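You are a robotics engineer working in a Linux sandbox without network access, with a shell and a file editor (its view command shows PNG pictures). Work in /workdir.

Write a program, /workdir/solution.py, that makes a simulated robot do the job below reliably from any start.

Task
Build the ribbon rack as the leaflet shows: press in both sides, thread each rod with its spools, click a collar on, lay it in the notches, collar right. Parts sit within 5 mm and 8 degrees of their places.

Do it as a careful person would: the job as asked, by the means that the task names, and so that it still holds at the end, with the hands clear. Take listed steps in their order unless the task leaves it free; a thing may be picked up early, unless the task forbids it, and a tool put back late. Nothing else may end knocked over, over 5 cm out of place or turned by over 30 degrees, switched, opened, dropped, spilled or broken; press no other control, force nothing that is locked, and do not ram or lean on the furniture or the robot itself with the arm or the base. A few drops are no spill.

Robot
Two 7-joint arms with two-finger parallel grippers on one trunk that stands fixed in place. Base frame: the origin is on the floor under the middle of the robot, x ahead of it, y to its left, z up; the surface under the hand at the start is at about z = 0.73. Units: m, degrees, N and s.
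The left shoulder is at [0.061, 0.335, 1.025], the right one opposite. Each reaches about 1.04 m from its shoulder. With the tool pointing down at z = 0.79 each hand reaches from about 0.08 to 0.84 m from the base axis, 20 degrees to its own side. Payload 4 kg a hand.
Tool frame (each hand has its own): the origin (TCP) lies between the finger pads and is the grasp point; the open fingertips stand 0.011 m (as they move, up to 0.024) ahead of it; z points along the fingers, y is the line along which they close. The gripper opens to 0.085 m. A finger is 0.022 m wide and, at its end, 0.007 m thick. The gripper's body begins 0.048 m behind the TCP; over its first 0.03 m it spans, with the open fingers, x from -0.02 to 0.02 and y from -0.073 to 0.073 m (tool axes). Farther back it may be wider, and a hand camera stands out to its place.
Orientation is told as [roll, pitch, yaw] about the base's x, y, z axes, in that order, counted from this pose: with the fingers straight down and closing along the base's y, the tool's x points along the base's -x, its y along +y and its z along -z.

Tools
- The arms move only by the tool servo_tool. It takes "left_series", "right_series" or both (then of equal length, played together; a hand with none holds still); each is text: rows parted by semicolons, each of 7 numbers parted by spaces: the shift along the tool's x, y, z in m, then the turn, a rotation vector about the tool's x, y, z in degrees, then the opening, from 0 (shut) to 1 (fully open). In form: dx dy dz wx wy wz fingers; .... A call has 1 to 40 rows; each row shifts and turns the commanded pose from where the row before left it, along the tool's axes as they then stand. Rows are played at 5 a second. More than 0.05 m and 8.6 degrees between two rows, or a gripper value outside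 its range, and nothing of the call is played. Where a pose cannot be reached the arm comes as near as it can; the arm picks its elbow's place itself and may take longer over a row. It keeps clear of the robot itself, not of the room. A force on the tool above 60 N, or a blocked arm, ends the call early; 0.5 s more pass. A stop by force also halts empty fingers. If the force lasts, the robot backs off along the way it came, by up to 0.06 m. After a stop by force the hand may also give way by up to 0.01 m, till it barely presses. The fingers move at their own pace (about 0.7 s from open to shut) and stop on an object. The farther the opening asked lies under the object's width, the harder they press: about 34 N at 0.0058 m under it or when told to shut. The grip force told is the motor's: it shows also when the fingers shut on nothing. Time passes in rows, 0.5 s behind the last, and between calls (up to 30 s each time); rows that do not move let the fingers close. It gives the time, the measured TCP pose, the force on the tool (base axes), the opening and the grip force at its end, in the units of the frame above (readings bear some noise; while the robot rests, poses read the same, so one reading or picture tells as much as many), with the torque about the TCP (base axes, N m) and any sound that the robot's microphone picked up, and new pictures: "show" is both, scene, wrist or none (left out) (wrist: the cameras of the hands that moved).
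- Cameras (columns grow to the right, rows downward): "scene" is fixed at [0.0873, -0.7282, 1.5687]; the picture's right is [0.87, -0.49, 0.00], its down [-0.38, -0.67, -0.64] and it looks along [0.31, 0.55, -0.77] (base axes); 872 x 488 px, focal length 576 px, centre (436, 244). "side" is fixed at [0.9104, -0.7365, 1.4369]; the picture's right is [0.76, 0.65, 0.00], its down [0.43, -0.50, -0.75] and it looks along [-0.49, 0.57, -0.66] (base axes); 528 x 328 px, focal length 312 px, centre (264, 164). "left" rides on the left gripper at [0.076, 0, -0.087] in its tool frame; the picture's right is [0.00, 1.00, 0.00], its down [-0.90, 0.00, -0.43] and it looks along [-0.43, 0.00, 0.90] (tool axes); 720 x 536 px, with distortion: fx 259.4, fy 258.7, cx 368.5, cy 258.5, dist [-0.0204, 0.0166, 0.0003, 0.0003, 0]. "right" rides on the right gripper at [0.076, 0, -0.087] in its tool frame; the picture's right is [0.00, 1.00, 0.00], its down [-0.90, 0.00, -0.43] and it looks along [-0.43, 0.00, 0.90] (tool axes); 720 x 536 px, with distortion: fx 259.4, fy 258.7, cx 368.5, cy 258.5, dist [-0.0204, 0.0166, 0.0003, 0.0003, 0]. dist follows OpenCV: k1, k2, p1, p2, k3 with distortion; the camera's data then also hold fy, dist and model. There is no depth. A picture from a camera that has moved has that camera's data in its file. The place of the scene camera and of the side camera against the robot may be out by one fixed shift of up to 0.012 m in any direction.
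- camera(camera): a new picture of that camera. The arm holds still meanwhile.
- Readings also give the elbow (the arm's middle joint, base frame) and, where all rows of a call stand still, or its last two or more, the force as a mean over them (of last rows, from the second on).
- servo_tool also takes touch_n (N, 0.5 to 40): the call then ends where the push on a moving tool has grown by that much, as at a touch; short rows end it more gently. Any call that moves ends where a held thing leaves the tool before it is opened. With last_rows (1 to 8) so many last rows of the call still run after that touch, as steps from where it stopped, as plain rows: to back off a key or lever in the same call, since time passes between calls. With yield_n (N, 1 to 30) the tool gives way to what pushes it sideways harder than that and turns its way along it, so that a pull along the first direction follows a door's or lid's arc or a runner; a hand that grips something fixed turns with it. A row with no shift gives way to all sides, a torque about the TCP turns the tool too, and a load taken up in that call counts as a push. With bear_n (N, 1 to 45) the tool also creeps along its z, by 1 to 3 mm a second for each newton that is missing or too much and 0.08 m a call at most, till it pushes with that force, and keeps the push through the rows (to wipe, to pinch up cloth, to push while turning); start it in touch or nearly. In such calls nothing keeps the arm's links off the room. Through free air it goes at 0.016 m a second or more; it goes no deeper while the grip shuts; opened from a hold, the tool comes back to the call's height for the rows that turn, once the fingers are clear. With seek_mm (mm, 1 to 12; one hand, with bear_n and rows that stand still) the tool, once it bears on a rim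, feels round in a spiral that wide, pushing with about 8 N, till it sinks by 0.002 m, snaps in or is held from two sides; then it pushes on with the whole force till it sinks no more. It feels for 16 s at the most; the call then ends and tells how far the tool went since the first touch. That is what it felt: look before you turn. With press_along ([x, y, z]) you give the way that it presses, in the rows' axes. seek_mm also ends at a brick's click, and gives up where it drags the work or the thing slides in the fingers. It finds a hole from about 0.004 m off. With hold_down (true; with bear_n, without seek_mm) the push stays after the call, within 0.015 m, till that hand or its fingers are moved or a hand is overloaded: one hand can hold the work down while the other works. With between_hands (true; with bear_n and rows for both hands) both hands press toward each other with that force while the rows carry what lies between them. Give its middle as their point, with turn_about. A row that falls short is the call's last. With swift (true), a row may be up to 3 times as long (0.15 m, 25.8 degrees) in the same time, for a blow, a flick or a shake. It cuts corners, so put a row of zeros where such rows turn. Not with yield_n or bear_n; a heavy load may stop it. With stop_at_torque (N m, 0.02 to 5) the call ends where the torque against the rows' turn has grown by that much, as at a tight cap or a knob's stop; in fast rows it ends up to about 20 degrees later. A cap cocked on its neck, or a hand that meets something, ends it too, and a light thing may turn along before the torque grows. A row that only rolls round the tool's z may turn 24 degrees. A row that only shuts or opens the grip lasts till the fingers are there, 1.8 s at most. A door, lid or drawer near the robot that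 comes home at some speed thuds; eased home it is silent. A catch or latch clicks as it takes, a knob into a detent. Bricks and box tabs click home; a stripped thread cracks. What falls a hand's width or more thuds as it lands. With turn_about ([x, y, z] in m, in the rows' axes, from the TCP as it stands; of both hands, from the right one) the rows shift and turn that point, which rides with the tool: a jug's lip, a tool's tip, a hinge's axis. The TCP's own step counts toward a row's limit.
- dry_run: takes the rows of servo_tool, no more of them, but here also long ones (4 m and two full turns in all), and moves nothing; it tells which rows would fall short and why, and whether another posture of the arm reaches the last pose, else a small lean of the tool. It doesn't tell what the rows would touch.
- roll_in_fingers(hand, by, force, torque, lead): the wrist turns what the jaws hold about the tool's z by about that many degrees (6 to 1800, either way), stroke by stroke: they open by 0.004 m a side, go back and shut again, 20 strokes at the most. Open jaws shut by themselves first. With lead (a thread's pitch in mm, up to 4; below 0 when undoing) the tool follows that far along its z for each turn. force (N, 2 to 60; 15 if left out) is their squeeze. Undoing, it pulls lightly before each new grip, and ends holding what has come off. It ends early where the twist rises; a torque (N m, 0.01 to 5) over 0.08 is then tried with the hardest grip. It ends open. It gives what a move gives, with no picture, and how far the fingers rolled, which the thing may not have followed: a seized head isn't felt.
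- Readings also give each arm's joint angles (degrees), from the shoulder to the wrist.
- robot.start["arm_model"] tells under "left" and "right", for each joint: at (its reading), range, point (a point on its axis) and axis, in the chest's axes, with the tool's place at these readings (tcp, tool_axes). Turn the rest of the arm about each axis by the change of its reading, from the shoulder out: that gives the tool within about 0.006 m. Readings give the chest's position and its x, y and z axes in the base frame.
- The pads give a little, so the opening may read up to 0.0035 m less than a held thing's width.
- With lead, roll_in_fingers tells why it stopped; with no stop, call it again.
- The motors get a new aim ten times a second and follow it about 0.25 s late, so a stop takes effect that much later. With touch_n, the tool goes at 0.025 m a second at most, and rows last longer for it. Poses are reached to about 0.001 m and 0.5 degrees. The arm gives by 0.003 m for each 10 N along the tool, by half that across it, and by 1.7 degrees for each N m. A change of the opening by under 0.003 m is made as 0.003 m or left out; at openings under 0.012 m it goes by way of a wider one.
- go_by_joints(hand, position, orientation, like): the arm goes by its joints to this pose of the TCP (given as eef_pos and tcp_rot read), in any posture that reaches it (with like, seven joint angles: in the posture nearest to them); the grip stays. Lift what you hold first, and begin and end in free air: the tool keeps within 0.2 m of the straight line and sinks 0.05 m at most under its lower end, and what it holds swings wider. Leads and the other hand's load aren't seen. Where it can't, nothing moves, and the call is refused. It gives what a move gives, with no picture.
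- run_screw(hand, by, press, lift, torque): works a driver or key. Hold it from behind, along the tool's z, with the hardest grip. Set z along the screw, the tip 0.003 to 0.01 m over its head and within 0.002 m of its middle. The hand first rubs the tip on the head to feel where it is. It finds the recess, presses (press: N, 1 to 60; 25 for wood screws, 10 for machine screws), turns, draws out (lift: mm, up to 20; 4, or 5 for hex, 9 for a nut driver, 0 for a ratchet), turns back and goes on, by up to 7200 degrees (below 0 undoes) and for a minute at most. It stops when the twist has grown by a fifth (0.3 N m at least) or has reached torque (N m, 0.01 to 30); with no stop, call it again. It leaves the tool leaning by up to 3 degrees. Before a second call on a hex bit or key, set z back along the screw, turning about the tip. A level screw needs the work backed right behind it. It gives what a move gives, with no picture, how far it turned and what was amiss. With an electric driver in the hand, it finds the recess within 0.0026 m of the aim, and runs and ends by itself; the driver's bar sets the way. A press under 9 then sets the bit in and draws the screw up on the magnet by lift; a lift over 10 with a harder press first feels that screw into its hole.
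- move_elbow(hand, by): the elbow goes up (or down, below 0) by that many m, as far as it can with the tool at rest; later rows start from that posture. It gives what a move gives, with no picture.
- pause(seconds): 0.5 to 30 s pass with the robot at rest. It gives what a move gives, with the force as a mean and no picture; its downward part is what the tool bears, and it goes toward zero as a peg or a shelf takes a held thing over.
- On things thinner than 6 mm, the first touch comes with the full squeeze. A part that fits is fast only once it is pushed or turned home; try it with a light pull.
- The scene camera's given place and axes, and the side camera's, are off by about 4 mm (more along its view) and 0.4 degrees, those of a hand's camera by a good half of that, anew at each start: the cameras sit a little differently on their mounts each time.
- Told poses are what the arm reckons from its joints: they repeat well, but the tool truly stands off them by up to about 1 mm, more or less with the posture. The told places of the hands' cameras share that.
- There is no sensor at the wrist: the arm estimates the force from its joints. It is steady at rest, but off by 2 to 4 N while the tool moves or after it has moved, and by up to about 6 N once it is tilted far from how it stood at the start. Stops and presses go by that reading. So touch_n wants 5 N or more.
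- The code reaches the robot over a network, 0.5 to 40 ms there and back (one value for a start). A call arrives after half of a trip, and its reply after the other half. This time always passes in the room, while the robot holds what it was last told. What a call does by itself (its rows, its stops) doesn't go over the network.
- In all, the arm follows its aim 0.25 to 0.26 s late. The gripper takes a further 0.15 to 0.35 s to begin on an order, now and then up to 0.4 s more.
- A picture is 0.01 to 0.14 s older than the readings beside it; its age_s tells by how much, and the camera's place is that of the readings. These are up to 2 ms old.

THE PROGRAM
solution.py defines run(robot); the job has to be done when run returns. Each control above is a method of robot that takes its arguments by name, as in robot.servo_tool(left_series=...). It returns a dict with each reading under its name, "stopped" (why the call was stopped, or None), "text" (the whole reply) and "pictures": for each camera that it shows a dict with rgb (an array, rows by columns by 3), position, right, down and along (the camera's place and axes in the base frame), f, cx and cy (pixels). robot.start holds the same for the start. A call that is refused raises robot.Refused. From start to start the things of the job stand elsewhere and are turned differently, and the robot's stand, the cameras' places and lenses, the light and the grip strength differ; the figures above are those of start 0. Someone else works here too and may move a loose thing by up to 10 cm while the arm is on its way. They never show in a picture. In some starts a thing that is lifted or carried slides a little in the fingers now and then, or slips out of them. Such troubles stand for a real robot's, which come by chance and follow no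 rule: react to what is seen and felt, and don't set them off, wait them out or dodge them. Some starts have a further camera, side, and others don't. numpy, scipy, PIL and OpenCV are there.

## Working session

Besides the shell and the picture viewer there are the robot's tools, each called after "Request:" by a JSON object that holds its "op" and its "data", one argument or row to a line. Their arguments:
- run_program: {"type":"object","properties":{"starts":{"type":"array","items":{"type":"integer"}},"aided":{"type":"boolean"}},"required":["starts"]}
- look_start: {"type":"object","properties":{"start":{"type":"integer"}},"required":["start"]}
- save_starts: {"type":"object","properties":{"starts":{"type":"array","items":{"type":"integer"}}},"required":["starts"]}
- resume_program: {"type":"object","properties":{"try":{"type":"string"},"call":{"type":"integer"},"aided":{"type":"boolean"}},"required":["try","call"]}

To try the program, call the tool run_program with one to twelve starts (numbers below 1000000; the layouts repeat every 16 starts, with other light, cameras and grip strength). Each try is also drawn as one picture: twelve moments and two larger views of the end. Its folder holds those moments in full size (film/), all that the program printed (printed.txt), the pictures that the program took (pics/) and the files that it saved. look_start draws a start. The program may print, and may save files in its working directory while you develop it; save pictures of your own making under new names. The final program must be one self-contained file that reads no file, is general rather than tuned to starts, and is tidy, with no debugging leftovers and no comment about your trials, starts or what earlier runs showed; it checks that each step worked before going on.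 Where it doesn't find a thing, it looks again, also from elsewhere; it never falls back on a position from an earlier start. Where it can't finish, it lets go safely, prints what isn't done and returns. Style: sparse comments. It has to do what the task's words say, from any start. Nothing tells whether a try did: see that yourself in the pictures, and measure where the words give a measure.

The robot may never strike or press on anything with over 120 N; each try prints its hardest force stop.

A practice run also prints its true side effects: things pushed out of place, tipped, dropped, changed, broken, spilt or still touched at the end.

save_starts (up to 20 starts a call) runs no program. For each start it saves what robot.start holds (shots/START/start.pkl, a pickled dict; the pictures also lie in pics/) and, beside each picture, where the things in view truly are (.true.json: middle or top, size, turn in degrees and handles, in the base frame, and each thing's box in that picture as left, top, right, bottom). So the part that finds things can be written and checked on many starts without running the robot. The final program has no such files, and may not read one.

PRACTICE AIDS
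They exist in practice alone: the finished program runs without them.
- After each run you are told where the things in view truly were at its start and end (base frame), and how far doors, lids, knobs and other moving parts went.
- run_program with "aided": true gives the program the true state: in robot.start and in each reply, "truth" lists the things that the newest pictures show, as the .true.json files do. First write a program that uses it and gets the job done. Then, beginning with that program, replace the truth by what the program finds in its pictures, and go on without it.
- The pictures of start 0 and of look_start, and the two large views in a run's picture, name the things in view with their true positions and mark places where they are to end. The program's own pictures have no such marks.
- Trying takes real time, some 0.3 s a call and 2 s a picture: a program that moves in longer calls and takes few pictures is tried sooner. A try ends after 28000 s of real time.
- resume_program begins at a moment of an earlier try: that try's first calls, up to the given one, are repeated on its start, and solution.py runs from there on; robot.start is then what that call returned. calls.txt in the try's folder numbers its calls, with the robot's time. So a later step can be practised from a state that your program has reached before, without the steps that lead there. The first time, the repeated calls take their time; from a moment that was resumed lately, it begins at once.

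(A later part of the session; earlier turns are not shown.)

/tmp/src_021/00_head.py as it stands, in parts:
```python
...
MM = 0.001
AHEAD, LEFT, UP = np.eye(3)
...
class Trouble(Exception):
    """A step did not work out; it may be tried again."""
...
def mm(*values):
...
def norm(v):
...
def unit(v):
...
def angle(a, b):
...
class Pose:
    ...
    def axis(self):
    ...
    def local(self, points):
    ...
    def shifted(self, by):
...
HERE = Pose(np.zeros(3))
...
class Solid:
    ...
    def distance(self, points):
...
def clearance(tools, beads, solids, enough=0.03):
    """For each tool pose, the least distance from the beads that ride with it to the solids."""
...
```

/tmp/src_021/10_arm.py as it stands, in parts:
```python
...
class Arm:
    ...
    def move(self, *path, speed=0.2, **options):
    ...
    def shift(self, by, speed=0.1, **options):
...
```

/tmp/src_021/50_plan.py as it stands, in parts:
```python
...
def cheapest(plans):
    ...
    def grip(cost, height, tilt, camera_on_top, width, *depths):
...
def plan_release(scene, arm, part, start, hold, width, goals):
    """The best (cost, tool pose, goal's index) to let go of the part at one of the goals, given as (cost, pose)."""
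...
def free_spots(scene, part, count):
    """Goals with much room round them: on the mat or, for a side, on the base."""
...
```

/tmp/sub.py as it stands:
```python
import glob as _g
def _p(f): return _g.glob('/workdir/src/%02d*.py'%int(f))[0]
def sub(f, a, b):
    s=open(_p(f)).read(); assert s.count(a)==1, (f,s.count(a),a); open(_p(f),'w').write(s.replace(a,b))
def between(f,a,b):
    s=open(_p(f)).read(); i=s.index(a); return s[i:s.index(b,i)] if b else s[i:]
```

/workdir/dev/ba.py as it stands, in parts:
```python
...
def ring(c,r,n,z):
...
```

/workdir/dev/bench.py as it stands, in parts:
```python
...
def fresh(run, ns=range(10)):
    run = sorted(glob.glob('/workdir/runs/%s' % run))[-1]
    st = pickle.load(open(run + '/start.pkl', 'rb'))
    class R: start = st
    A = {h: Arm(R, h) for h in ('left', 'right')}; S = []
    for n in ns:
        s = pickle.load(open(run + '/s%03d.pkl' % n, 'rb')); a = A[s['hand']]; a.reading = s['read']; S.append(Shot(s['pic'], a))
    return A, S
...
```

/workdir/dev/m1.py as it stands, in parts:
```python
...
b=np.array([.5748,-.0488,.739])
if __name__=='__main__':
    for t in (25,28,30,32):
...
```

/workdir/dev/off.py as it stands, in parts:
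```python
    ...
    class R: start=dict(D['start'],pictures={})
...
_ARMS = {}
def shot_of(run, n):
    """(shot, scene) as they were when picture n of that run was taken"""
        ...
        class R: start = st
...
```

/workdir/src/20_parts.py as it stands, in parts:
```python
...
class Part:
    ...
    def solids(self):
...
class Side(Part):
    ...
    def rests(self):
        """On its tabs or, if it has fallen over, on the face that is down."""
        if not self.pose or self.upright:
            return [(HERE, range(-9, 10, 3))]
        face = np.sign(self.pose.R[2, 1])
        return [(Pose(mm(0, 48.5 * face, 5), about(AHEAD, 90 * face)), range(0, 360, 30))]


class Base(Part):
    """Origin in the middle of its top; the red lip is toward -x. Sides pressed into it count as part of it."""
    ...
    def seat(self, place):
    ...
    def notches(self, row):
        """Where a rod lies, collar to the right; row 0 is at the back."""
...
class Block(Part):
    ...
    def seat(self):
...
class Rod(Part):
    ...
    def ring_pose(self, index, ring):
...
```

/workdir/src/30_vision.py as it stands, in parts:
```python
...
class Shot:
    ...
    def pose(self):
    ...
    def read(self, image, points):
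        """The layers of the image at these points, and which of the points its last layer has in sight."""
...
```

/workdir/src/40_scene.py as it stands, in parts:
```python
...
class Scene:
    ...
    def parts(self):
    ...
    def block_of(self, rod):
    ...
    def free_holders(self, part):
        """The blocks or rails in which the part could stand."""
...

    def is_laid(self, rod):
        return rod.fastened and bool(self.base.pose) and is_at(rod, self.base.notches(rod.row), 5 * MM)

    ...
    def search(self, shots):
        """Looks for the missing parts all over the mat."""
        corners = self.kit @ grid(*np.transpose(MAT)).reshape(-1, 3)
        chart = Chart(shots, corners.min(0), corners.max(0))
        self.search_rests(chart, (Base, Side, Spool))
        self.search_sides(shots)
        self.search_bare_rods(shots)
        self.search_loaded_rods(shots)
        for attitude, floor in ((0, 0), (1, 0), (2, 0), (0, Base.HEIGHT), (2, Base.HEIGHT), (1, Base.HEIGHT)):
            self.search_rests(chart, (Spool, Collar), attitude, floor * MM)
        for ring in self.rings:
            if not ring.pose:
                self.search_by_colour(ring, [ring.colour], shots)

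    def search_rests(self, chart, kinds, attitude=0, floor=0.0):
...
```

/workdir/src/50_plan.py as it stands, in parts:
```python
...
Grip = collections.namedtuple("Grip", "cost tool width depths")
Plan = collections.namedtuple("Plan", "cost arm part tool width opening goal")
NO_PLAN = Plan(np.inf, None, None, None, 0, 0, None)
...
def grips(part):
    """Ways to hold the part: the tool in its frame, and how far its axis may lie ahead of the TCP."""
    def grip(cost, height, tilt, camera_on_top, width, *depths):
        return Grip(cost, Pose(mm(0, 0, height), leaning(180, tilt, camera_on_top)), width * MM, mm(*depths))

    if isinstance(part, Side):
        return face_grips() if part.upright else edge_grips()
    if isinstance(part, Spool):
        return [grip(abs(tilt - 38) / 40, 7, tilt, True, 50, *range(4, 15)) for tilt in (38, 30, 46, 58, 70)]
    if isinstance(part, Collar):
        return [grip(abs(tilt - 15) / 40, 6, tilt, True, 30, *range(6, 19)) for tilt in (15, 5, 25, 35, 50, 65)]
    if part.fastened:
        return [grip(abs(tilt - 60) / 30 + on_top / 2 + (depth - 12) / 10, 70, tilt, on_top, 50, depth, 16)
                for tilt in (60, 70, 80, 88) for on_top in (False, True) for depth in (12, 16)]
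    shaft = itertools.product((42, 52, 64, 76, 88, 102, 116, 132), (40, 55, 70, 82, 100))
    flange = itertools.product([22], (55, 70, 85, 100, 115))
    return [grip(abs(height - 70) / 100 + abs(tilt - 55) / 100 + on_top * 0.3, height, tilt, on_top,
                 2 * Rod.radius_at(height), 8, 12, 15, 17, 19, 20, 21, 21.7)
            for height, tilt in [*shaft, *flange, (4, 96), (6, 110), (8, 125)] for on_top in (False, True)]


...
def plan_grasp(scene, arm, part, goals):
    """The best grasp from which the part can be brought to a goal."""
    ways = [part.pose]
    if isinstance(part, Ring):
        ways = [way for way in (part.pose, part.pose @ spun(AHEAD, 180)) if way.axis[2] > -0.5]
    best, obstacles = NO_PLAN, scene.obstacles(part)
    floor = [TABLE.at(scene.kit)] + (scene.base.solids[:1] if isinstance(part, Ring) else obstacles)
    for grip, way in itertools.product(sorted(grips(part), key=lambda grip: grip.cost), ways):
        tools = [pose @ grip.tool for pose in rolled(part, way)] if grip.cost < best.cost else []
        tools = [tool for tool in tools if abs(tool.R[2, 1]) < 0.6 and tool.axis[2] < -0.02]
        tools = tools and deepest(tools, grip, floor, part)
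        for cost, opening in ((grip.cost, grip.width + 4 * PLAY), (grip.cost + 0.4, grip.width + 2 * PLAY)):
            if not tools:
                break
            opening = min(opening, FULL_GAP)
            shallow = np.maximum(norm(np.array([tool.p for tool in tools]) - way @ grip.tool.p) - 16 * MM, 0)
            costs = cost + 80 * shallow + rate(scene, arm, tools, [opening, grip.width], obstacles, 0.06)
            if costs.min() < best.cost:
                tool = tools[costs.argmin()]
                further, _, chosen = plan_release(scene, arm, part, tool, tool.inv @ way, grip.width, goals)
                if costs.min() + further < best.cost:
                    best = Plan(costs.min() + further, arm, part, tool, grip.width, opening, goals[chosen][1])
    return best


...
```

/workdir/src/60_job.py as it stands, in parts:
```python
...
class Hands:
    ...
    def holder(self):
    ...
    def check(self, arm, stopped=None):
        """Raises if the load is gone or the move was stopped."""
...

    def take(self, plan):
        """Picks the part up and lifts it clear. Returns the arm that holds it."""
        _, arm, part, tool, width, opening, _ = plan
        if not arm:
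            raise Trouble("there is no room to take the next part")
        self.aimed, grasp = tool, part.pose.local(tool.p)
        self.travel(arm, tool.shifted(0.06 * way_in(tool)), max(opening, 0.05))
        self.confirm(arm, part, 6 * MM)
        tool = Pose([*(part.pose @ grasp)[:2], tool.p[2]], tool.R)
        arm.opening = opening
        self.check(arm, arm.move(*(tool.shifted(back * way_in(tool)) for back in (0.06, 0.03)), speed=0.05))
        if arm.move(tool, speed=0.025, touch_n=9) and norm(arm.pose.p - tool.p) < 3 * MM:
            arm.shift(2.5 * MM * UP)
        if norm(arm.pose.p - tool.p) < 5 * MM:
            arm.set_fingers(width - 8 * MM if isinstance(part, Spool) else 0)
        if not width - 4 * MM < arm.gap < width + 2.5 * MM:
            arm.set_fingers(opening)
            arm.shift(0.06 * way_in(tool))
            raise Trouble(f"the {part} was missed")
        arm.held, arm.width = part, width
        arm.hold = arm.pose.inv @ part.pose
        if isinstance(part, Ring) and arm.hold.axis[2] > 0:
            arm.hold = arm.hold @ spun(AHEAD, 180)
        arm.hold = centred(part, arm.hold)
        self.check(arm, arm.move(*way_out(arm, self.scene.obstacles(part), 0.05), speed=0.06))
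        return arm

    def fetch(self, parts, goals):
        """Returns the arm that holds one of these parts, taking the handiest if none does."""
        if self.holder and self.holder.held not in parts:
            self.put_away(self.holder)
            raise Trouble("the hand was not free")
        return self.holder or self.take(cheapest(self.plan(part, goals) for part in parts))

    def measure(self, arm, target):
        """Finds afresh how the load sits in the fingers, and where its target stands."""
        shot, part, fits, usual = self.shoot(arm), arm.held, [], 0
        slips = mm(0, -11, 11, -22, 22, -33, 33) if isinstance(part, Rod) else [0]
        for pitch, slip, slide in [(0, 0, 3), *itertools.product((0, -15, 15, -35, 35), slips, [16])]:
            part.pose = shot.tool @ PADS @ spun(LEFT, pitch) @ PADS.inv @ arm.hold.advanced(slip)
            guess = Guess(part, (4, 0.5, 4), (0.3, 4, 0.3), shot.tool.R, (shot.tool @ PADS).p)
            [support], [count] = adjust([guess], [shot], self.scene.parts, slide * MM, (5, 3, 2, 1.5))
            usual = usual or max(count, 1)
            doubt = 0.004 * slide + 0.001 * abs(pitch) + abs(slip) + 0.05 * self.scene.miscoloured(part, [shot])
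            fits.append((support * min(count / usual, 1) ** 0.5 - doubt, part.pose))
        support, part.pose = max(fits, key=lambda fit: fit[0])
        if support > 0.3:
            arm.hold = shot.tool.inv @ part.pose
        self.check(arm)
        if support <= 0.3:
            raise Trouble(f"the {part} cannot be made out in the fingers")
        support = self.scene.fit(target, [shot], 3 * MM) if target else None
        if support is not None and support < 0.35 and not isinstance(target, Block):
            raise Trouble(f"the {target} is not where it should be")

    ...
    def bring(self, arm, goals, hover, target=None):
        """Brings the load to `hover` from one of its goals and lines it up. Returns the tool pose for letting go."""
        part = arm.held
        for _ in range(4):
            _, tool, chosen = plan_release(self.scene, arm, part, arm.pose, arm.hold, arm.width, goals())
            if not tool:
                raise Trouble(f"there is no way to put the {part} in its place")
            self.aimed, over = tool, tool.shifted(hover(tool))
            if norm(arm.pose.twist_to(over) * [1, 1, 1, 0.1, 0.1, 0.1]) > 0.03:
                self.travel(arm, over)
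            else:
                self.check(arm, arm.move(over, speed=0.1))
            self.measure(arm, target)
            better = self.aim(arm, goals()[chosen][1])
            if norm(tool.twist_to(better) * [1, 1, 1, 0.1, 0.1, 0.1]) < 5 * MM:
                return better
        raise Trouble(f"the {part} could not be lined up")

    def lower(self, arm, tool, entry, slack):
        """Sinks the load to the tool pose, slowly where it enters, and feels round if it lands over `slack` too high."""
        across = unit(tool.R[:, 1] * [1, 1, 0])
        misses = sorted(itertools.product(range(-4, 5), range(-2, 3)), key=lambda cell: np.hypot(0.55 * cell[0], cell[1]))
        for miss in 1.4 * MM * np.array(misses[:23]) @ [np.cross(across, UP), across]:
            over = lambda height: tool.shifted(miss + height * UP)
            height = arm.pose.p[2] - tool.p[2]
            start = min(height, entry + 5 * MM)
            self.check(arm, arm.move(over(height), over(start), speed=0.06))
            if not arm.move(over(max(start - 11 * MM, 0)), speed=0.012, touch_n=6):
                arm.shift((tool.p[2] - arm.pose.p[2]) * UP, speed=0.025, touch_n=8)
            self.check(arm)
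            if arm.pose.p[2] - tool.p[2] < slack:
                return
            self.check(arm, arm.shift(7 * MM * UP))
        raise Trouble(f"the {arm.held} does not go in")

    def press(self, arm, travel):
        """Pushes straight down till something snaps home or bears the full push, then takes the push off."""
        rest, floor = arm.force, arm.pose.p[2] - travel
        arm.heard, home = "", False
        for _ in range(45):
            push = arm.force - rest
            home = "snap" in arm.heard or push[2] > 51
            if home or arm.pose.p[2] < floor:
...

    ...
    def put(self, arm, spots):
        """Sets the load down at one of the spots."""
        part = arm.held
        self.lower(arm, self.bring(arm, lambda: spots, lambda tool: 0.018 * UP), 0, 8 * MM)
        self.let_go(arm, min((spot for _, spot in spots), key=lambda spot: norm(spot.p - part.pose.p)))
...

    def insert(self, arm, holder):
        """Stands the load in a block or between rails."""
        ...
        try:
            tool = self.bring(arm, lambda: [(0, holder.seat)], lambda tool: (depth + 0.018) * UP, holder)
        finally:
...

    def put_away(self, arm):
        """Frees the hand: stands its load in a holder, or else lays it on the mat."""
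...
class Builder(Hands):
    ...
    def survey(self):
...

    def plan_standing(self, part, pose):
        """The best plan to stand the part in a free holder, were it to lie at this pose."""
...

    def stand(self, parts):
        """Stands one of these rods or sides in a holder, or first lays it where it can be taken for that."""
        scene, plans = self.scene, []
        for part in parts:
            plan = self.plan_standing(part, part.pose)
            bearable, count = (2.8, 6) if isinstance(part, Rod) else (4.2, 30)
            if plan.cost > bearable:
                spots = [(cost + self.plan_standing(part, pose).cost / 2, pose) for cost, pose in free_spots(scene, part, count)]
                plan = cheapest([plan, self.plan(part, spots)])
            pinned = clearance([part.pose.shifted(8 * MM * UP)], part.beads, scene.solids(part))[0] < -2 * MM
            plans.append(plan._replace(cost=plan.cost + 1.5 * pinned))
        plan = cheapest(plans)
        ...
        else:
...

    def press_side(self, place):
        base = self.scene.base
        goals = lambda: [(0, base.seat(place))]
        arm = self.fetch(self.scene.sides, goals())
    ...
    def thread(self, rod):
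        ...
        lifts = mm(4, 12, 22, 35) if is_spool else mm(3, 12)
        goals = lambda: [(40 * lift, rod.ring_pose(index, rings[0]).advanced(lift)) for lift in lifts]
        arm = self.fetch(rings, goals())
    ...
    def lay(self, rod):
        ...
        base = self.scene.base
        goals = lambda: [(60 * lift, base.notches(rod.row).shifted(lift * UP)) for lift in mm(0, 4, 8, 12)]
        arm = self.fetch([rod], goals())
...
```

View /workdir/v/x.png

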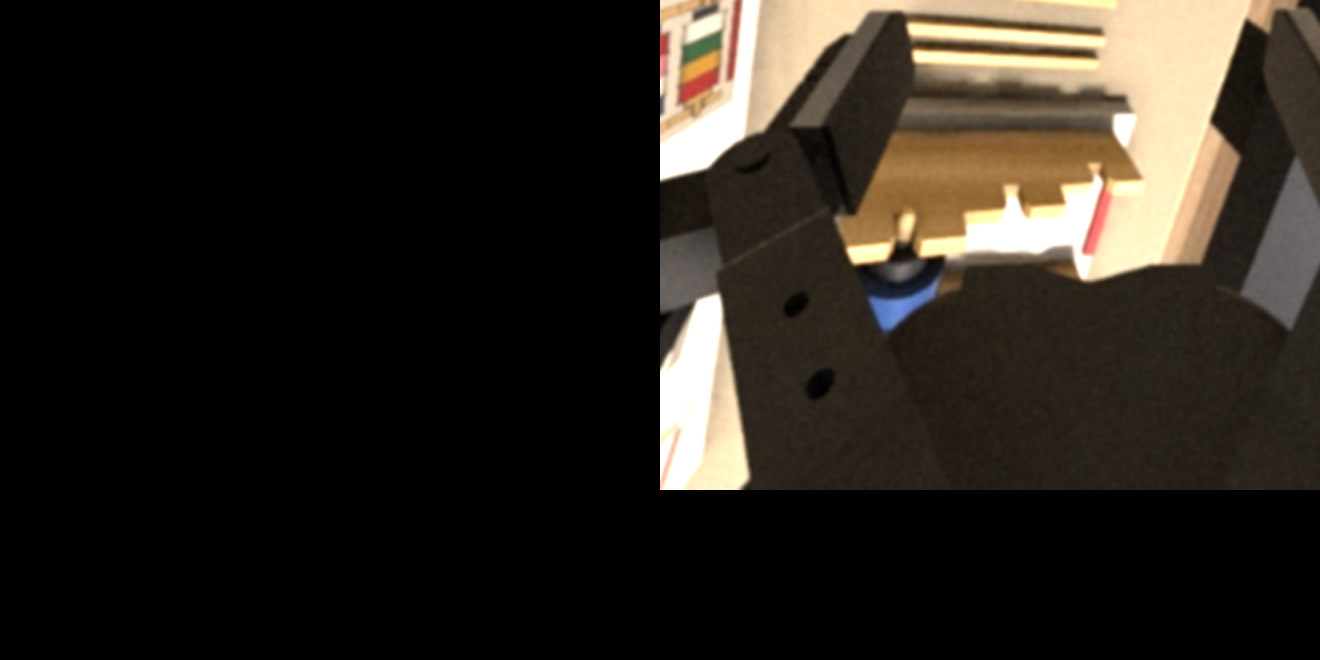

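```bash
cd /workdir && cat > /tmp/e.py <<'E'
exec(open('/tmp/sub.py').read())
sub(50,between(50,"    if part.fastened:\n        return [grip(abs(tilt - 60)","    shaft = "),'''    if part.fastened:
        usual = [grip(abs(tilt - 60) / 30 + on_top / 2 + (depth - 12) / 10, 70, tilt, on_top, 50, depth, 16)
                 for tilt in (60, 70, 80, 88) for on_top in (False, True) for depth in (12, 16)]
        holds = [(3, height, tilt, 50) for height in (40, 54, 70, 86, 100) for tilt in (55, 72, 90, 108, 125)]
        holds += [(5, 126, tilt, 30) for tilt in (30, 50, 70)] + [(5, 14, tilt, 34) for tilt in (110, 130, 150)]
        return usual + [grip(cost, height, tilt, on_top, width, 16, 18, 20) for cost, height, tilt, width in holds
                        for on_top in (False, True) if angle(part.pose.axis, UP) > 10]
''')
sub(50,"abs(tool.R[2, 1]) < 0.6 and","abs(tool.R[2, 1]) < (0.6 if grip.cost < 3 else 0.72) and")
sub(20,"return [(HERE, range(-9, 10, 3))]","return [(HERE, range(-21, 22, 3))]")
sub(40,"""        self.search_rests(chart, (Base, Side, Spool))
""","""        self.search_rests(chart, (Base, Side, Spool))
        for floor in mm(Base.HEIGHT, Base.HEIGHT - 9):
            self.search_rests(chart, [Side], 0, floor)
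""")
sub(40,'''    def is_laid(self, rod):''','''    def is_on_base(self, part):
        return self.base.solids[0].distance(part.centre * [1, 1, 0] + self.base.centre * UP) < 10 * MM

    def is_pinned(self, part):
        return clearance([part.pose.shifted(8 * MM * UP)], part.beads, self.solids(part))[0] < -2 * MM

    def is_laid(self, rod):''')
sub(60,between(60,"    def take(self, plan):","        _, arm, part"),'''    def plan_from(self, part, pose, goals):
        true_pose, part.pose = part.pose, pose
        plan = self.plan(part, goals)
        part.pose = true_pose
        return plan

    def plan_carry(self, part, goals):
        """A plan to the goals or, if they are awkward to reach from here, to a spot from which they are not."""
        plan = self.plan(part, goals)
        if plan.cost > (4.2 if not isinstance(part, Rod) else 6 if part.fastened else 2.8):
            spots = free_spots(self.scene, part, 30 if isinstance(part, Side) else 6)
            spots = [(cost + self.plan_from(part, pose, goals).cost / 2, pose) for cost, pose in spots]
            plan = cheapest([plan, self.plan(part, spots)])
        return plan._replace(cost=plan.cost + 1.5 * self.scene.is_pinned(part) - 5 * self.scene.is_on_base(part))

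    def take(self, plan):
        """Picks the part up and lifts it clear. Returns the arm that holds it."""
''')
sub(60,between(60,"    def fetch(self, parts, goals):","    def measure"),'''    def fetch(self, parts, goals):
        """Returns the arm that holds one of these parts, taking the handiest if none does."""
        if self.holder and self.holder.held not in parts:
            self.put_away(self.holder)
            raise Trouble("the hand was not free")
        if self.holder:
            return self.holder
        plan = cheapest(self.plan_carry(part, goals) for part in parts)
        if not plan.arm:
            near = [ring for ring in self.scene.rings if any(0 < norm(ring.centre - part.centre) < 0.1 for part in parts)]
            plan = cheapest(self.plan(ring, free_spots(self.scene, ring, 6)) for ring in near)
        if not any(plan.goal is pose for _, pose in goals):
            self.put(self.take(plan), [(0, plan.goal)])
            plan = self.plan(plan.part, goals) if plan.part in parts else cheapest(self.plan(part, goals) for part in parts)
        return self.take(plan)

''')
sub(60,between(60,"    def plan_standing","    def press_side"),'''    def stand(self, parts):
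        """Stands one of these rods, or sides, in a holder."""
        holders = self.scene.free_holders(parts[0])
        goals = lambda: [(norm(holder.pose.p - parts[0].pose.p), holder.seat) for holder in holders]
        arm = self.fetch(parts, goals())
        chosen = plan_release(self.scene, arm, arm.held, arm.pose, arm.hold, arm.width, goals())[2]
        if chosen is None:
            raise Trouble(f"there is no way to stand the {arm.held} up")
        self.insert(arm, holders[chosen])

''')
sub(60,"""        slips = mm(0, -11, 11, -22, 22, -33, 33) if isinstance(part, Rod) else [0]
""","""        slips = {Rod: mm(0, -11, 11, -22, 22, -33, 33), Side: mm(0, -6, -12, -19)}.get(type(part), [0])
""")
sub(60,between(60,"    def lower(self, arm, tool, entry, slack):","    def press"),'''    def lower(self, arm, tool, entry, slack):
        """Sinks the load to the tool pose, slowly where it enters, and feels round if it lands over `slack` too high.
        A landing well below another one counts as entered, since the load may have slid in the fingers."""
        across, depth = unit(tool.R[:, 1] * [1, 1, 0]), min(entry, 18 * MM)
        cells = sorted(itertools.product(range(-4, 5), range(-2, 3)), key=lambda cell: np.hypot(0.55 * cell[0], cell[1]))
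        misses, landings = list(1.4 * MM * np.array(cells[:23]) @ [np.cross(across, UP), across]), []
        start = entry + 5 * MM
        for miss in misses:
            over = lambda height: tool.shifted(miss + height * UP)
            height = arm.pose.p[2] - tool.p[2]
            self.check(arm, arm.move(over(height), over(min(height, start)), speed=0.06))
            if not arm.move(over(max(min(height, start) - 11 * MM, 0)), speed=0.012, touch_n=6):
                arm.shift((tool.p[2] - arm.pose.p[2]) * UP, speed=0.025, touch_n=8)
            self.check(arm)
            landings.append(arm.pose.p[2] - tool.p[2])
            if landings[-1] < slack or entry < 0.03 and landings[-1] < max(landings) - 0.7 * depth:
                return
            if entry < 0.03 and min(landings) < landings[-1] - 0.7 * depth:
                misses.insert(len(landings), misses[np.argmin(landings)])
            start = max(start, landings[-1] + 5 * MM)
            self.check(arm, arm.shift((depth + 3 * MM) * UP))
        raise Trouble(f"the {arm.held} does not go in")

''')
sub(60,"lambda tool: 0.018 * UP), 0, 8 * MM)","lambda tool: 0.018 * UP), 0, 0.02)")
E
python3 /tmp/e.py; grep -n "loose" src/60_job.py; sed -i 's/mm(0, -11, 11, -22, 22, -33, 33) if isinstance(part, Rod) else \[0\]/{Rod: mm(0, -11, 11, -22, 22, -33, 33), Side: mm(0, -6, -12, -19)}.get(type(part), [0])/' /tmp/m.py; for n in 23 24 25 26; do python3 /tmp/m.py 022_start7 $n | head -4; echo; done; python3 /tmp/m.py 021_start53 18 | head -4; grep -h -B1 "lower None" runs/021_start5[36]/log.txt | grep "gap 10\.[0-3]"
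```

```text
428:        loose = [rod for rod in scene.rods if not rod.fastened and not scene.block_of(rod)]
429:        loose += [side for side in scene.sides if not side.upright or self.holder and self.holder.width > 20 * MM]
430:        if loose:
431:            return self.put_away(self.holder) if self.holder else self.stand(loose)
0.47 0.48 70 (0, 0, 3) [ 0.82  0.4  -2.49] -0.9
0.75 0.82 79 (0, -12, 16) [ 0.21  0.03 13.72] 0.1
0.74 0.83 79 (0, -19, 16) [ 0.19  0.02 13.79] 0.1
0.53 0.60 71 (0, -6, 16) [0.1  0.2  5.27] 0.8

0.48 0.49 70 (0, 0, 3) [-0.44 -0.07 -0.53] -0.3
0.80 0.88 76 (0, -12, 16) [-0.79 -0.42 15.31] -0.4
0.80 0.88 76 (0, -19, 16) [-0.81 -0.43 15.35] -0.4
0.49 0.56 69 (0, -6, 16) [-0.74 -0.22  6.2 ] 0.3

0.49 0.50 70 (0, 0, 3) [ 0.06  0.08 -0.04] 0.1
0.80 0.88 76 (0, -12, 16) [-0.26 -0.36 15.78] -0.1
0.80 0.88 76 (0, -19, 16) [-0.27 -0.37 15.83] -0.1
0.49 0.50 70 (0, 0, 3) [ 0.06  0.08 -0.04] 0.1

0.52 0.53 66 (0, 0, 3) [ 0.07 -0.01 -0.92] -0.4
0.75 0.83 76 (0, -12, 16) [-0.4  -0.45 14.89] -0.1
0.75 0.83 76 (0, -19, 16) [-0.41 -0.45 14.97] -0.1
0.52 0.53 66 (0, 0, 3) [ 0.07 -0.01 -0.92] -0.4

0.74 0.76 69 (0, 0, 3) [-0.23  0.05 -0.02] 0.3
0.74 0.76 69 (0, 0, 3) [-0.23  0.05 -0.02] 0.3
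0.69 0.76 69 (0, 0, 16) [-0.23  0.05 -0.02] 0.3
0.49 0.56 69 (0, -6, 16) [-0.22 -0.    6.61] 1.3
 187.5      right [25.1 62.3 84.6] F [-0.8 -0.5  0.3] gap 10.0 
 222.1      right [ 25.8 -60.1  83.2] F [-1.2 -0.2 -0.6] gap 10.0 
```

```bash
cd /workdir && cat > /tmp/e.py <<'E'
exec(open('/tmp/sub.py').read())
sub(50,'''Plan = collections.namedtuple("Plan", "cost arm part tool width opening goal")''','''Plan = collections.namedtuple("Plan", "cost arm part tool width opening goal direct", defaults=[False])''')
sub(60,between(60,"    def plan_carry","    def take"),'''    def plan_carry(self, part, goals):
        """A plan to the goals or, if they are awkward to reach from here, to a spot from which they are not."""
        plan = self.plan(part, goals)._replace(direct=True)
        if plan.cost > (4.2 if not isinstance(part, Rod) else 6 if part.fastened else 2.8):
            spots = free_spots(self.scene, part, 30 if isinstance(part, Side) else 6)
            spots = [(cost + self.plan_from(part, pose, goals).cost / 2, pose) for cost, pose in spots]
            plan = cheapest([plan, self.plan(part, spots)])
        in_the_way = self.scene.is_on_base(part) and not isinstance(part, Rod)
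        return plan._replace(cost=plan.cost + 1.5 * self.scene.is_pinned(part) - 5 * in_the_way)

''')
sub(60,between(60,"    def fetch(self, parts, goals):","    def measure"),'''    def fetch(self, parts, goals):
        """Returns the arm that holds one of these parts, taking the handiest if none does.
        `goals` gives for a part the places, as (cost, pose), that it is to be brought to."""
        if self.holder and self.holder.held not in parts:
            self.put_away(self.holder)
            raise Trouble("the hand was not free")
        if self.holder:
            return self.holder
        plan = cheapest(self.plan_carry(part, goals(part)) for part in parts)
        if not plan.arm:
            near = [ring for ring in self.scene.rings if any(0 < norm(ring.centre - part.centre) < 0.1 for part in parts)]
            plan = cheapest(self.plan(ring, free_spots(self.scene, ring, 6)) for ring in near)
        if not plan.direct:
            self.put(self.take(plan), [(0, plan.goal)])
            plan = cheapest(self.plan(part, goals(part)) for part in ([plan.part] if plan.part in parts else parts))
        return self.take(plan)

''')
sub(60,between(60,"    def stand(self, parts)","    def press_side"),'''    def stand(self, parts):
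        """Stands one of these rods or sides in a holder."""
        goals = lambda part: [(norm(holder.pose.p - part.centre), holder.seat) for holder in self.scene.free_holders(part)]
        arm = self.fetch(parts, goals)
        chosen = plan_release(self.scene, arm, arm.held, arm.pose, arm.hold, arm.width, goals(arm.held))[2]
        if chosen is None:
            raise Trouble(f"there is no way to stand the {arm.held} up")
        self.insert(arm, self.scene.free_holders(arm.held)[chosen])

''')
s=open(_p(60)).read()
s=s.replace("arm.width, goals())","arm.width, goals(part))").replace("goals()[chosen][1]","goals(part)[chosen][1]").replace("lambda: spots","lambda _: spots").replace("lambda: [(0, holder.seat)]","lambda _: [(0, holder.seat)]")
s=s.replace("goals = lambda: [(0, base.seat(place))]","goals = lambda _: [(0, base.seat(place))]").replace(", goals())",", goals)")
s=s.replace("goals = lambda: [(40 * lift, rod.ring_pose(index, rings[0])","goals = lambda ring: [(40 * lift, rod.ring_pose(index, ring)").replace("goals = lambda: [(60","goals = lambda _: [(60")
open(_p(60),'w').write(s)
E
python3 /tmp/e.py; grep -n "lambda: \|goals()" src/60_job.py
cat > /tmp/g.py <<'E'
exec(open('/workdir/dev/bench.py').read())
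def att(t):
    back=-t.axis; return "%d/%d%s"%(np.degrees(np.arctan2(back[1],back[0]))%360,angle(back,UP),'+' if t.R[2,0]>0 else '-')
def desc(p):
    if not p.arm: return 'NONE'
    return '%s %s %.1f %s roll%.1f h%d d%d t%d o%d'%(p.part,p.arm.name[0],p.cost,att(p.tool),p.tool.R[2,1],p.part.pose.local(p.tool.p)[2]*1e3,1e3*norm(p.part.pose.local(p.tool.p)[:2]),angle(-p.tool.axis,p.part.pose.axis),p.opening*1e3)
class Done(Exception): pass
class B(Builder):
    def __init__(s,A,W): s.arms,s.scene,s.active=A,W,A['left']; s.setbacks=0; s.t0=time.time()
    def take(s,p):
        print('   take',(s.scene.kit.local(p.part.centre)*1e3).round() if p.arm else '',desc(p),end=' ')
        if not p.arm: raise Done
        s.p=p; p.part.pose=p.goal; print('->',(s.scene.kit.local(p.part.centre)*1e3).round(),p.goal.axis.round(1),'%.0fs'%(time.time()-s.t0),flush=True); s.t0=time.time()
        return p.arm
    def put(s,*a): pass
    def stand(s,parts):
        s.fetch(parts,lambda part: [(norm(h.pose.p - part.centre), h.seat) for h in s.scene.free_holders(part)])
    def lay(s,rod):
        s.fetch([rod],lambda _: [(60 * lift, s.scene.base.notches(rod.row).shifted(lift * UP)) for lift in mm(0, 4, 8, 12)])
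def load(name):
    A,S=survey(int(name))[:2] if name.isdigit() else fresh(name,[])
    return A,pickle.load(open('/tmp/H_%s.pkl'%name,'rb'))[0]
def state(run,n):
    s,W=shot_of(run,n); A=_ARMS[sorted(glob.glob('/workdir/runs/%s' % run))[-1]]
    for a in A.values(): a.held=None
    return s,W,A
if __name__=='__main__':
  for name in sys.argv[1:]:
    try:
      if ':' in name:
        s,W,A=state(name.split(':')[0],int(name.split(':')[1])); print('==',name)
        B(A,W).lay([r for r in W.rods if r.fastened and not W.is_laid(r)][0]); continue
      A,W=load(name); print('==',name,'%.3f %.3f'%tuple(W.kit.p[:2])); b=B(A,W)
      for k in range(3):
            loose=[r for r in W.rods if not W.block_of(r)]
            if loose: b.stand(loose)
    except Done: print()
E
export OMP_NUM_THREADS=1 OPENBLAS_NUM_THREADS=1; (python3 /tmp/g.py 2 7 14 15 > /tmp/g1.txt 2>&1 &) ; python3 /tmp/g.py 022_start4:120 022_start3:93 021_start78:84; cat /tmp/g1.txt
```

```text
== 022_start4:120
   take [-37. 101.  31.] rod l 5.1 94/43- roll-0.7 h86 d16 t89 o58 -> [ 5. -0. 75.] [-0. -1.  0.] 1s
== 022_start3:93
   take [-24. 101.  34.] rod l 5.4 91/42- roll-0.7 h99 d16 t90 o58 -> [ 4.  2. 74.] [-0. -1.  0.] 2s
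== 021_start78:84
   take [-39. 106.  35.] rod l 4.3 45/30- roll0.5 h95 d15 t108 o66 -> [-58.  -0.  60.] [-0. -1.  0.] 4s
```

```bash
cd /workdir && ls && wc -l src/*.py && cat /tmp/g1.txt; cat mk.sh; cat dev/debug.py; cat dev/fault.py; ps aux | grep python | head
```

```text
__pycache__
dev
lib0.py
mk.sh
mont.py
pics
runs
shots
solution.py
src
start0
v
   227 src/00_head.py
   162 src/10_arm.py
   310 src/20_parts.py
   354 src/30_vision.py
   314 src/40_scene.py
   214 src/50_plan.py
   484 src/60_job.py
  2065 total
== 2 0.525 0.051
   take [-105.  228.   26.] rod l 1.5 88/10+ roll-0.0 h69 d14 t70 o27 -> [-106.  135.   77.] [ 0. -0.  1.] 23s
#!/bin/sh
cd /workdir; if [ "$1" = final ]; then cat src/*.py > solution.py; else cat src/*.py dev/debug.py $@ > solution.py; fi; python3 -m py_compile solution.py && wc -l solution.py


# ---- development logging
import pickle, time, traceback, copy
np.set_printoptions(precision=1, suppress=True, linewidth=200)
_LOG = open("log.txt", "w")
_B = [None]
_N = [0]
def _now():
    return max(a.reading["time_s"] for a in _B[0].arms.values()) if _B[0] else 0
def LOG(*a):
    print("%6.1f" % _now(), *a, file=_LOG, flush=True)
def _kit(p):
    return (_B[0].scene.kit.local(p) * 1e3) if _B[0].scene.kit else p * 1e3
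def _att(t):
    back = -t.axis
    return "az%d tilt%d cam%+.1f" % (np.degrees(np.arctan2(back[1], back[0])) % 360, angle(back, UP), t.R[2, 0])
def _wrap(cls, name):
    def deco(f):
        old = getattr(cls, name)
        setattr(cls, name, lambda self, *a, **k: f(old, self, *a, **k))
    return deco
@_wrap(Hands, "__init__")
def _(old, self, robot):
    old(self, robot); _B[0] = self
    pickle.dump({k: (v if k != "pictures" else {n: {a: b for a, b in p.items() if a != "rgb"} for n, p in v.items()}) for k, v in robot.start.items()}, open("start.pkl", "wb"))
@_wrap(Hands, "shoot")
def _(old, self, arm):
    p = self.robot.camera(camera=arm.name)["pictures"][arm.name]
    s = Shot(p, arm); s.n = _N[0]; _N[0] += 1; arm.bias += arm.pose.twist_to(s.tool)
    pickle.dump(dict(hand=arm.name, pic=p, read={k: v for k, v in arm.reading.items() if k not in ("pictures", "truth")},
                     state=pickle.dumps(_plain((self.scene, arm.held, arm.hold, arm.mount, arm.width)))), open("s%03d.pkl" % s.n, "wb"))
    LOG("  shot", s.n, arm.name, "bias", arm.bias[:3] * 1e3, "j", arm.joints.round())
    return s
def _plain(x, memo=None):
    memo = {} if memo is None else memo
    if isinstance(x, (list, tuple)): return [_plain(v, memo) for v in x]
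    if isinstance(x, dict): return {k: _plain(v, memo) for k, v in x.items()}
    if isinstance(x, (Part, Pose, Scene)):
        if id(x) not in memo:
            memo[id(x)] = d = {"__class__": type(x).__name__}
            d.update({k: _plain(v, memo) for k, v in vars(x).items()})
        return memo[id(x)]
    return x
@_wrap(Arm, "note")
def _(old, self, r):
    out = old(self, r)
    h = [t for t in r["text"].splitlines() if t.startswith("heard")]
    _LAST.append("%s F%s g%.1f" % (_kit(self.pose.p), self.force, self.gap * 1e3))
    if out or h or _VERBOSE[0]: LOG("    ", self.name, _kit(self.pose.p), "F", self.force, "gap %.1f" % (self.gap * 1e3), out or "", *h)
    return out
_VERBOSE = [0]
_REV = [0]
@_wrap(Scene, "review")
def _(old, self, shots):
    k = len(_ADJ); known = [p for p in self.movable if p.pose]; old(self, shots); LOG("  review", *_ADJ[k:], "lost", *[p for p in known if not p.pose])
@_wrap(Arm, "swing_to")
def _(old, self, t):
    LOG("  SWING", self.name, self.joints.round(), self.postures([t])[0].round()); r = old(self, t)
    if r: LOG("  swing:", r[:400])
    return r
@_wrap(Arm, "reaches")
def _(old, self, path):
    robot = self.robot
    class P:
        def dry_run(_, **k):
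            r = robot.dry_run(**k)
            if "would fall short" in r["text"]: LOG("  dry:", r["text"][:600].replace("\n", " | "), "of", len(list(k.values())[0].split(";")))
            return r
    self.robot = P()
    try: return old(self, path)
    finally: self.robot = robot
@_wrap(Scene, "fit")
def _(old, self, part, shots, *a, **k):
    p0 = part.centre; r = old(self, part, shots, *a, **k)
    if len(shots) < 2 or _REV[0]: LOG("  fit", part, _ADJ[-1], "moved", (part.centre - p0) * 1e3, "tilt %.1f" % angle(part.pose.axis, UP))
    return r
@_wrap(Hands, "measure")
def _(old, self, arm, target):
    h0 = arm.hold
    try: return old(self, arm, target)
    finally:
        if arm.held:
            c = h0.local(PADS.p); d = h0.twist_to(arm.hold)
            LOG("  measure", _att(arm.pose), "hold", (arm.hold @ c - PADS.p) * 1e3, np.degrees(d[3:]), "gap %.1f" % (arm.gap * 1e3), "supports", *_ADJ[-7:])
_ADJ = []
_adjust = adjust
def adjust(*a, **k):
    r = _adjust(*a, **k); _ADJ.append("%d/%d" % (r[0][0] * 100, r[1][0])); return r
@_wrap(Hands, "take")
def _(old, self, p):
    if p.arm: LOG("  TAKE", p.part, _kit(p.part.centre), "%.2f" % p.cost, p.arm.name, _att(p.tool), "in part", p.part.pose.local(p.tool.p) * 1e3, "open %d" % (p.opening * 1e3))
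    try: return old(self, p)
    except Trouble:
        if p.arm: LOG("  take failed:", _LAST[-6:])
        raise
_LAST = []
@_wrap(Scene, "search")
def _(old, self, shots):
    before = self.missing; old(self, shots)
    if len(before) < 10: LOG("  search", *["%s %s" % (p, p.pose and (_kit(p.centre), p.pose.axis.round(2))) for p in before])
    else: LOG("  search missing", *self.missing, "| rods", *[(_kit(p.pose.p), _kit(p.tip)) for p in self.rods if p.pose])
for _name in ("lower", "press"):
    @_wrap(Hands, _name)
    def _(old, self, arm, *a, _name=_name, **k):
        _VERBOSE[0] = 1
        try: r = old(self, arm, *a, **k)
        finally: _VERBOSE[0] = 0
        LOG("  " + _name, r); return r
for _name in [n for n, f in vars(Builder).items() if callable(f) and n not in ("__init__", "step", "left_to_do", "work", "plan_standing")] + ["put_away"]:
    @_wrap(Builder, _name)
    def _(old, self, *a, _name=_name, **k):
        LOG(_name.upper(), *[x if not isinstance(x, list) else len(x) for x in a])
        try: return old(self, *a, **k)
        except (Trouble, self.robot.Refused) as e: LOG("TROUBLE", _name, e); _TR.append("%d:%s" % (_now(), e)); raise
_TR = []
_run = run
def run(robot):
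    try: _run(robot)
    except Exception: LOG(traceback.format_exc()); print(traceback.format_exc()[-400:])
    print("OK" if _B[0].checked else "FAIL", _TR)
    LOG("END", [str(p) for p in _B[0].scene.missing], "cpu %.0f" % time.process_time())

# ---- practice only: lets go of the load at a random moment of a carry
_FR = np.random.default_rng()
_FUSE = [None]
_DROPPED = set()
_ODDS = dict(side=0.5, bare=0.4, loaded=0.6, spool=0.17, collar=0.3)
_CARRY = [0]
def _kind(part):
    return ("loaded" if part.rings else "bare") if isinstance(part, Rod) else type(part).__name__.lower()
@_wrap(Hands, "take")
def _(old, self, p):
    _FUSE[0] = None
    arm = old(self, p)
    key = id(p.part), _kind(p.part)
    if key not in _DROPPED and _FR.random() < _ODDS[key[1]]:
        _DROPPED.add(key); _FUSE[0] = _FR.random()
    return arm
@_wrap(Hands, "follow_route")
def _(old, self, *a):
    _CARRY[0] = 1
    try: return old(self, *a)
    finally: _CARRY[0] = 0
@_wrap(Arm, "play")
def _(old, self, poses, **k):
    if not (self.held and _CARRY[0] and _FUSE[0] is not None): return old(self, poses, **k)
    n, _FUSE[0] = 1 + int(_FUSE[0] * (len(poses) - 1)), None
    stopped = old(self, poses[:n], **k)
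    if stopped: return stopped
    LOG("INJECT", _kind(self.held), _kit((self.pose @ self.hold) @ self.held.CENTRE), _att(self.pose))
    was, held, self.held = self.opening, self.held, None
    self.set_fingers(self.width + 4 * MM); self.play([self.pose] * 3); self.set_fingers(was); self.held = held
    if self.gap < self.width - 6 * MM: return "dropped"
    LOG("INJECT failed"); return old(self, poses[n - 1:], **k)
agent     9338  0.0  0.0   4320  2664 ?        S    20:36   0:00 grep python
```

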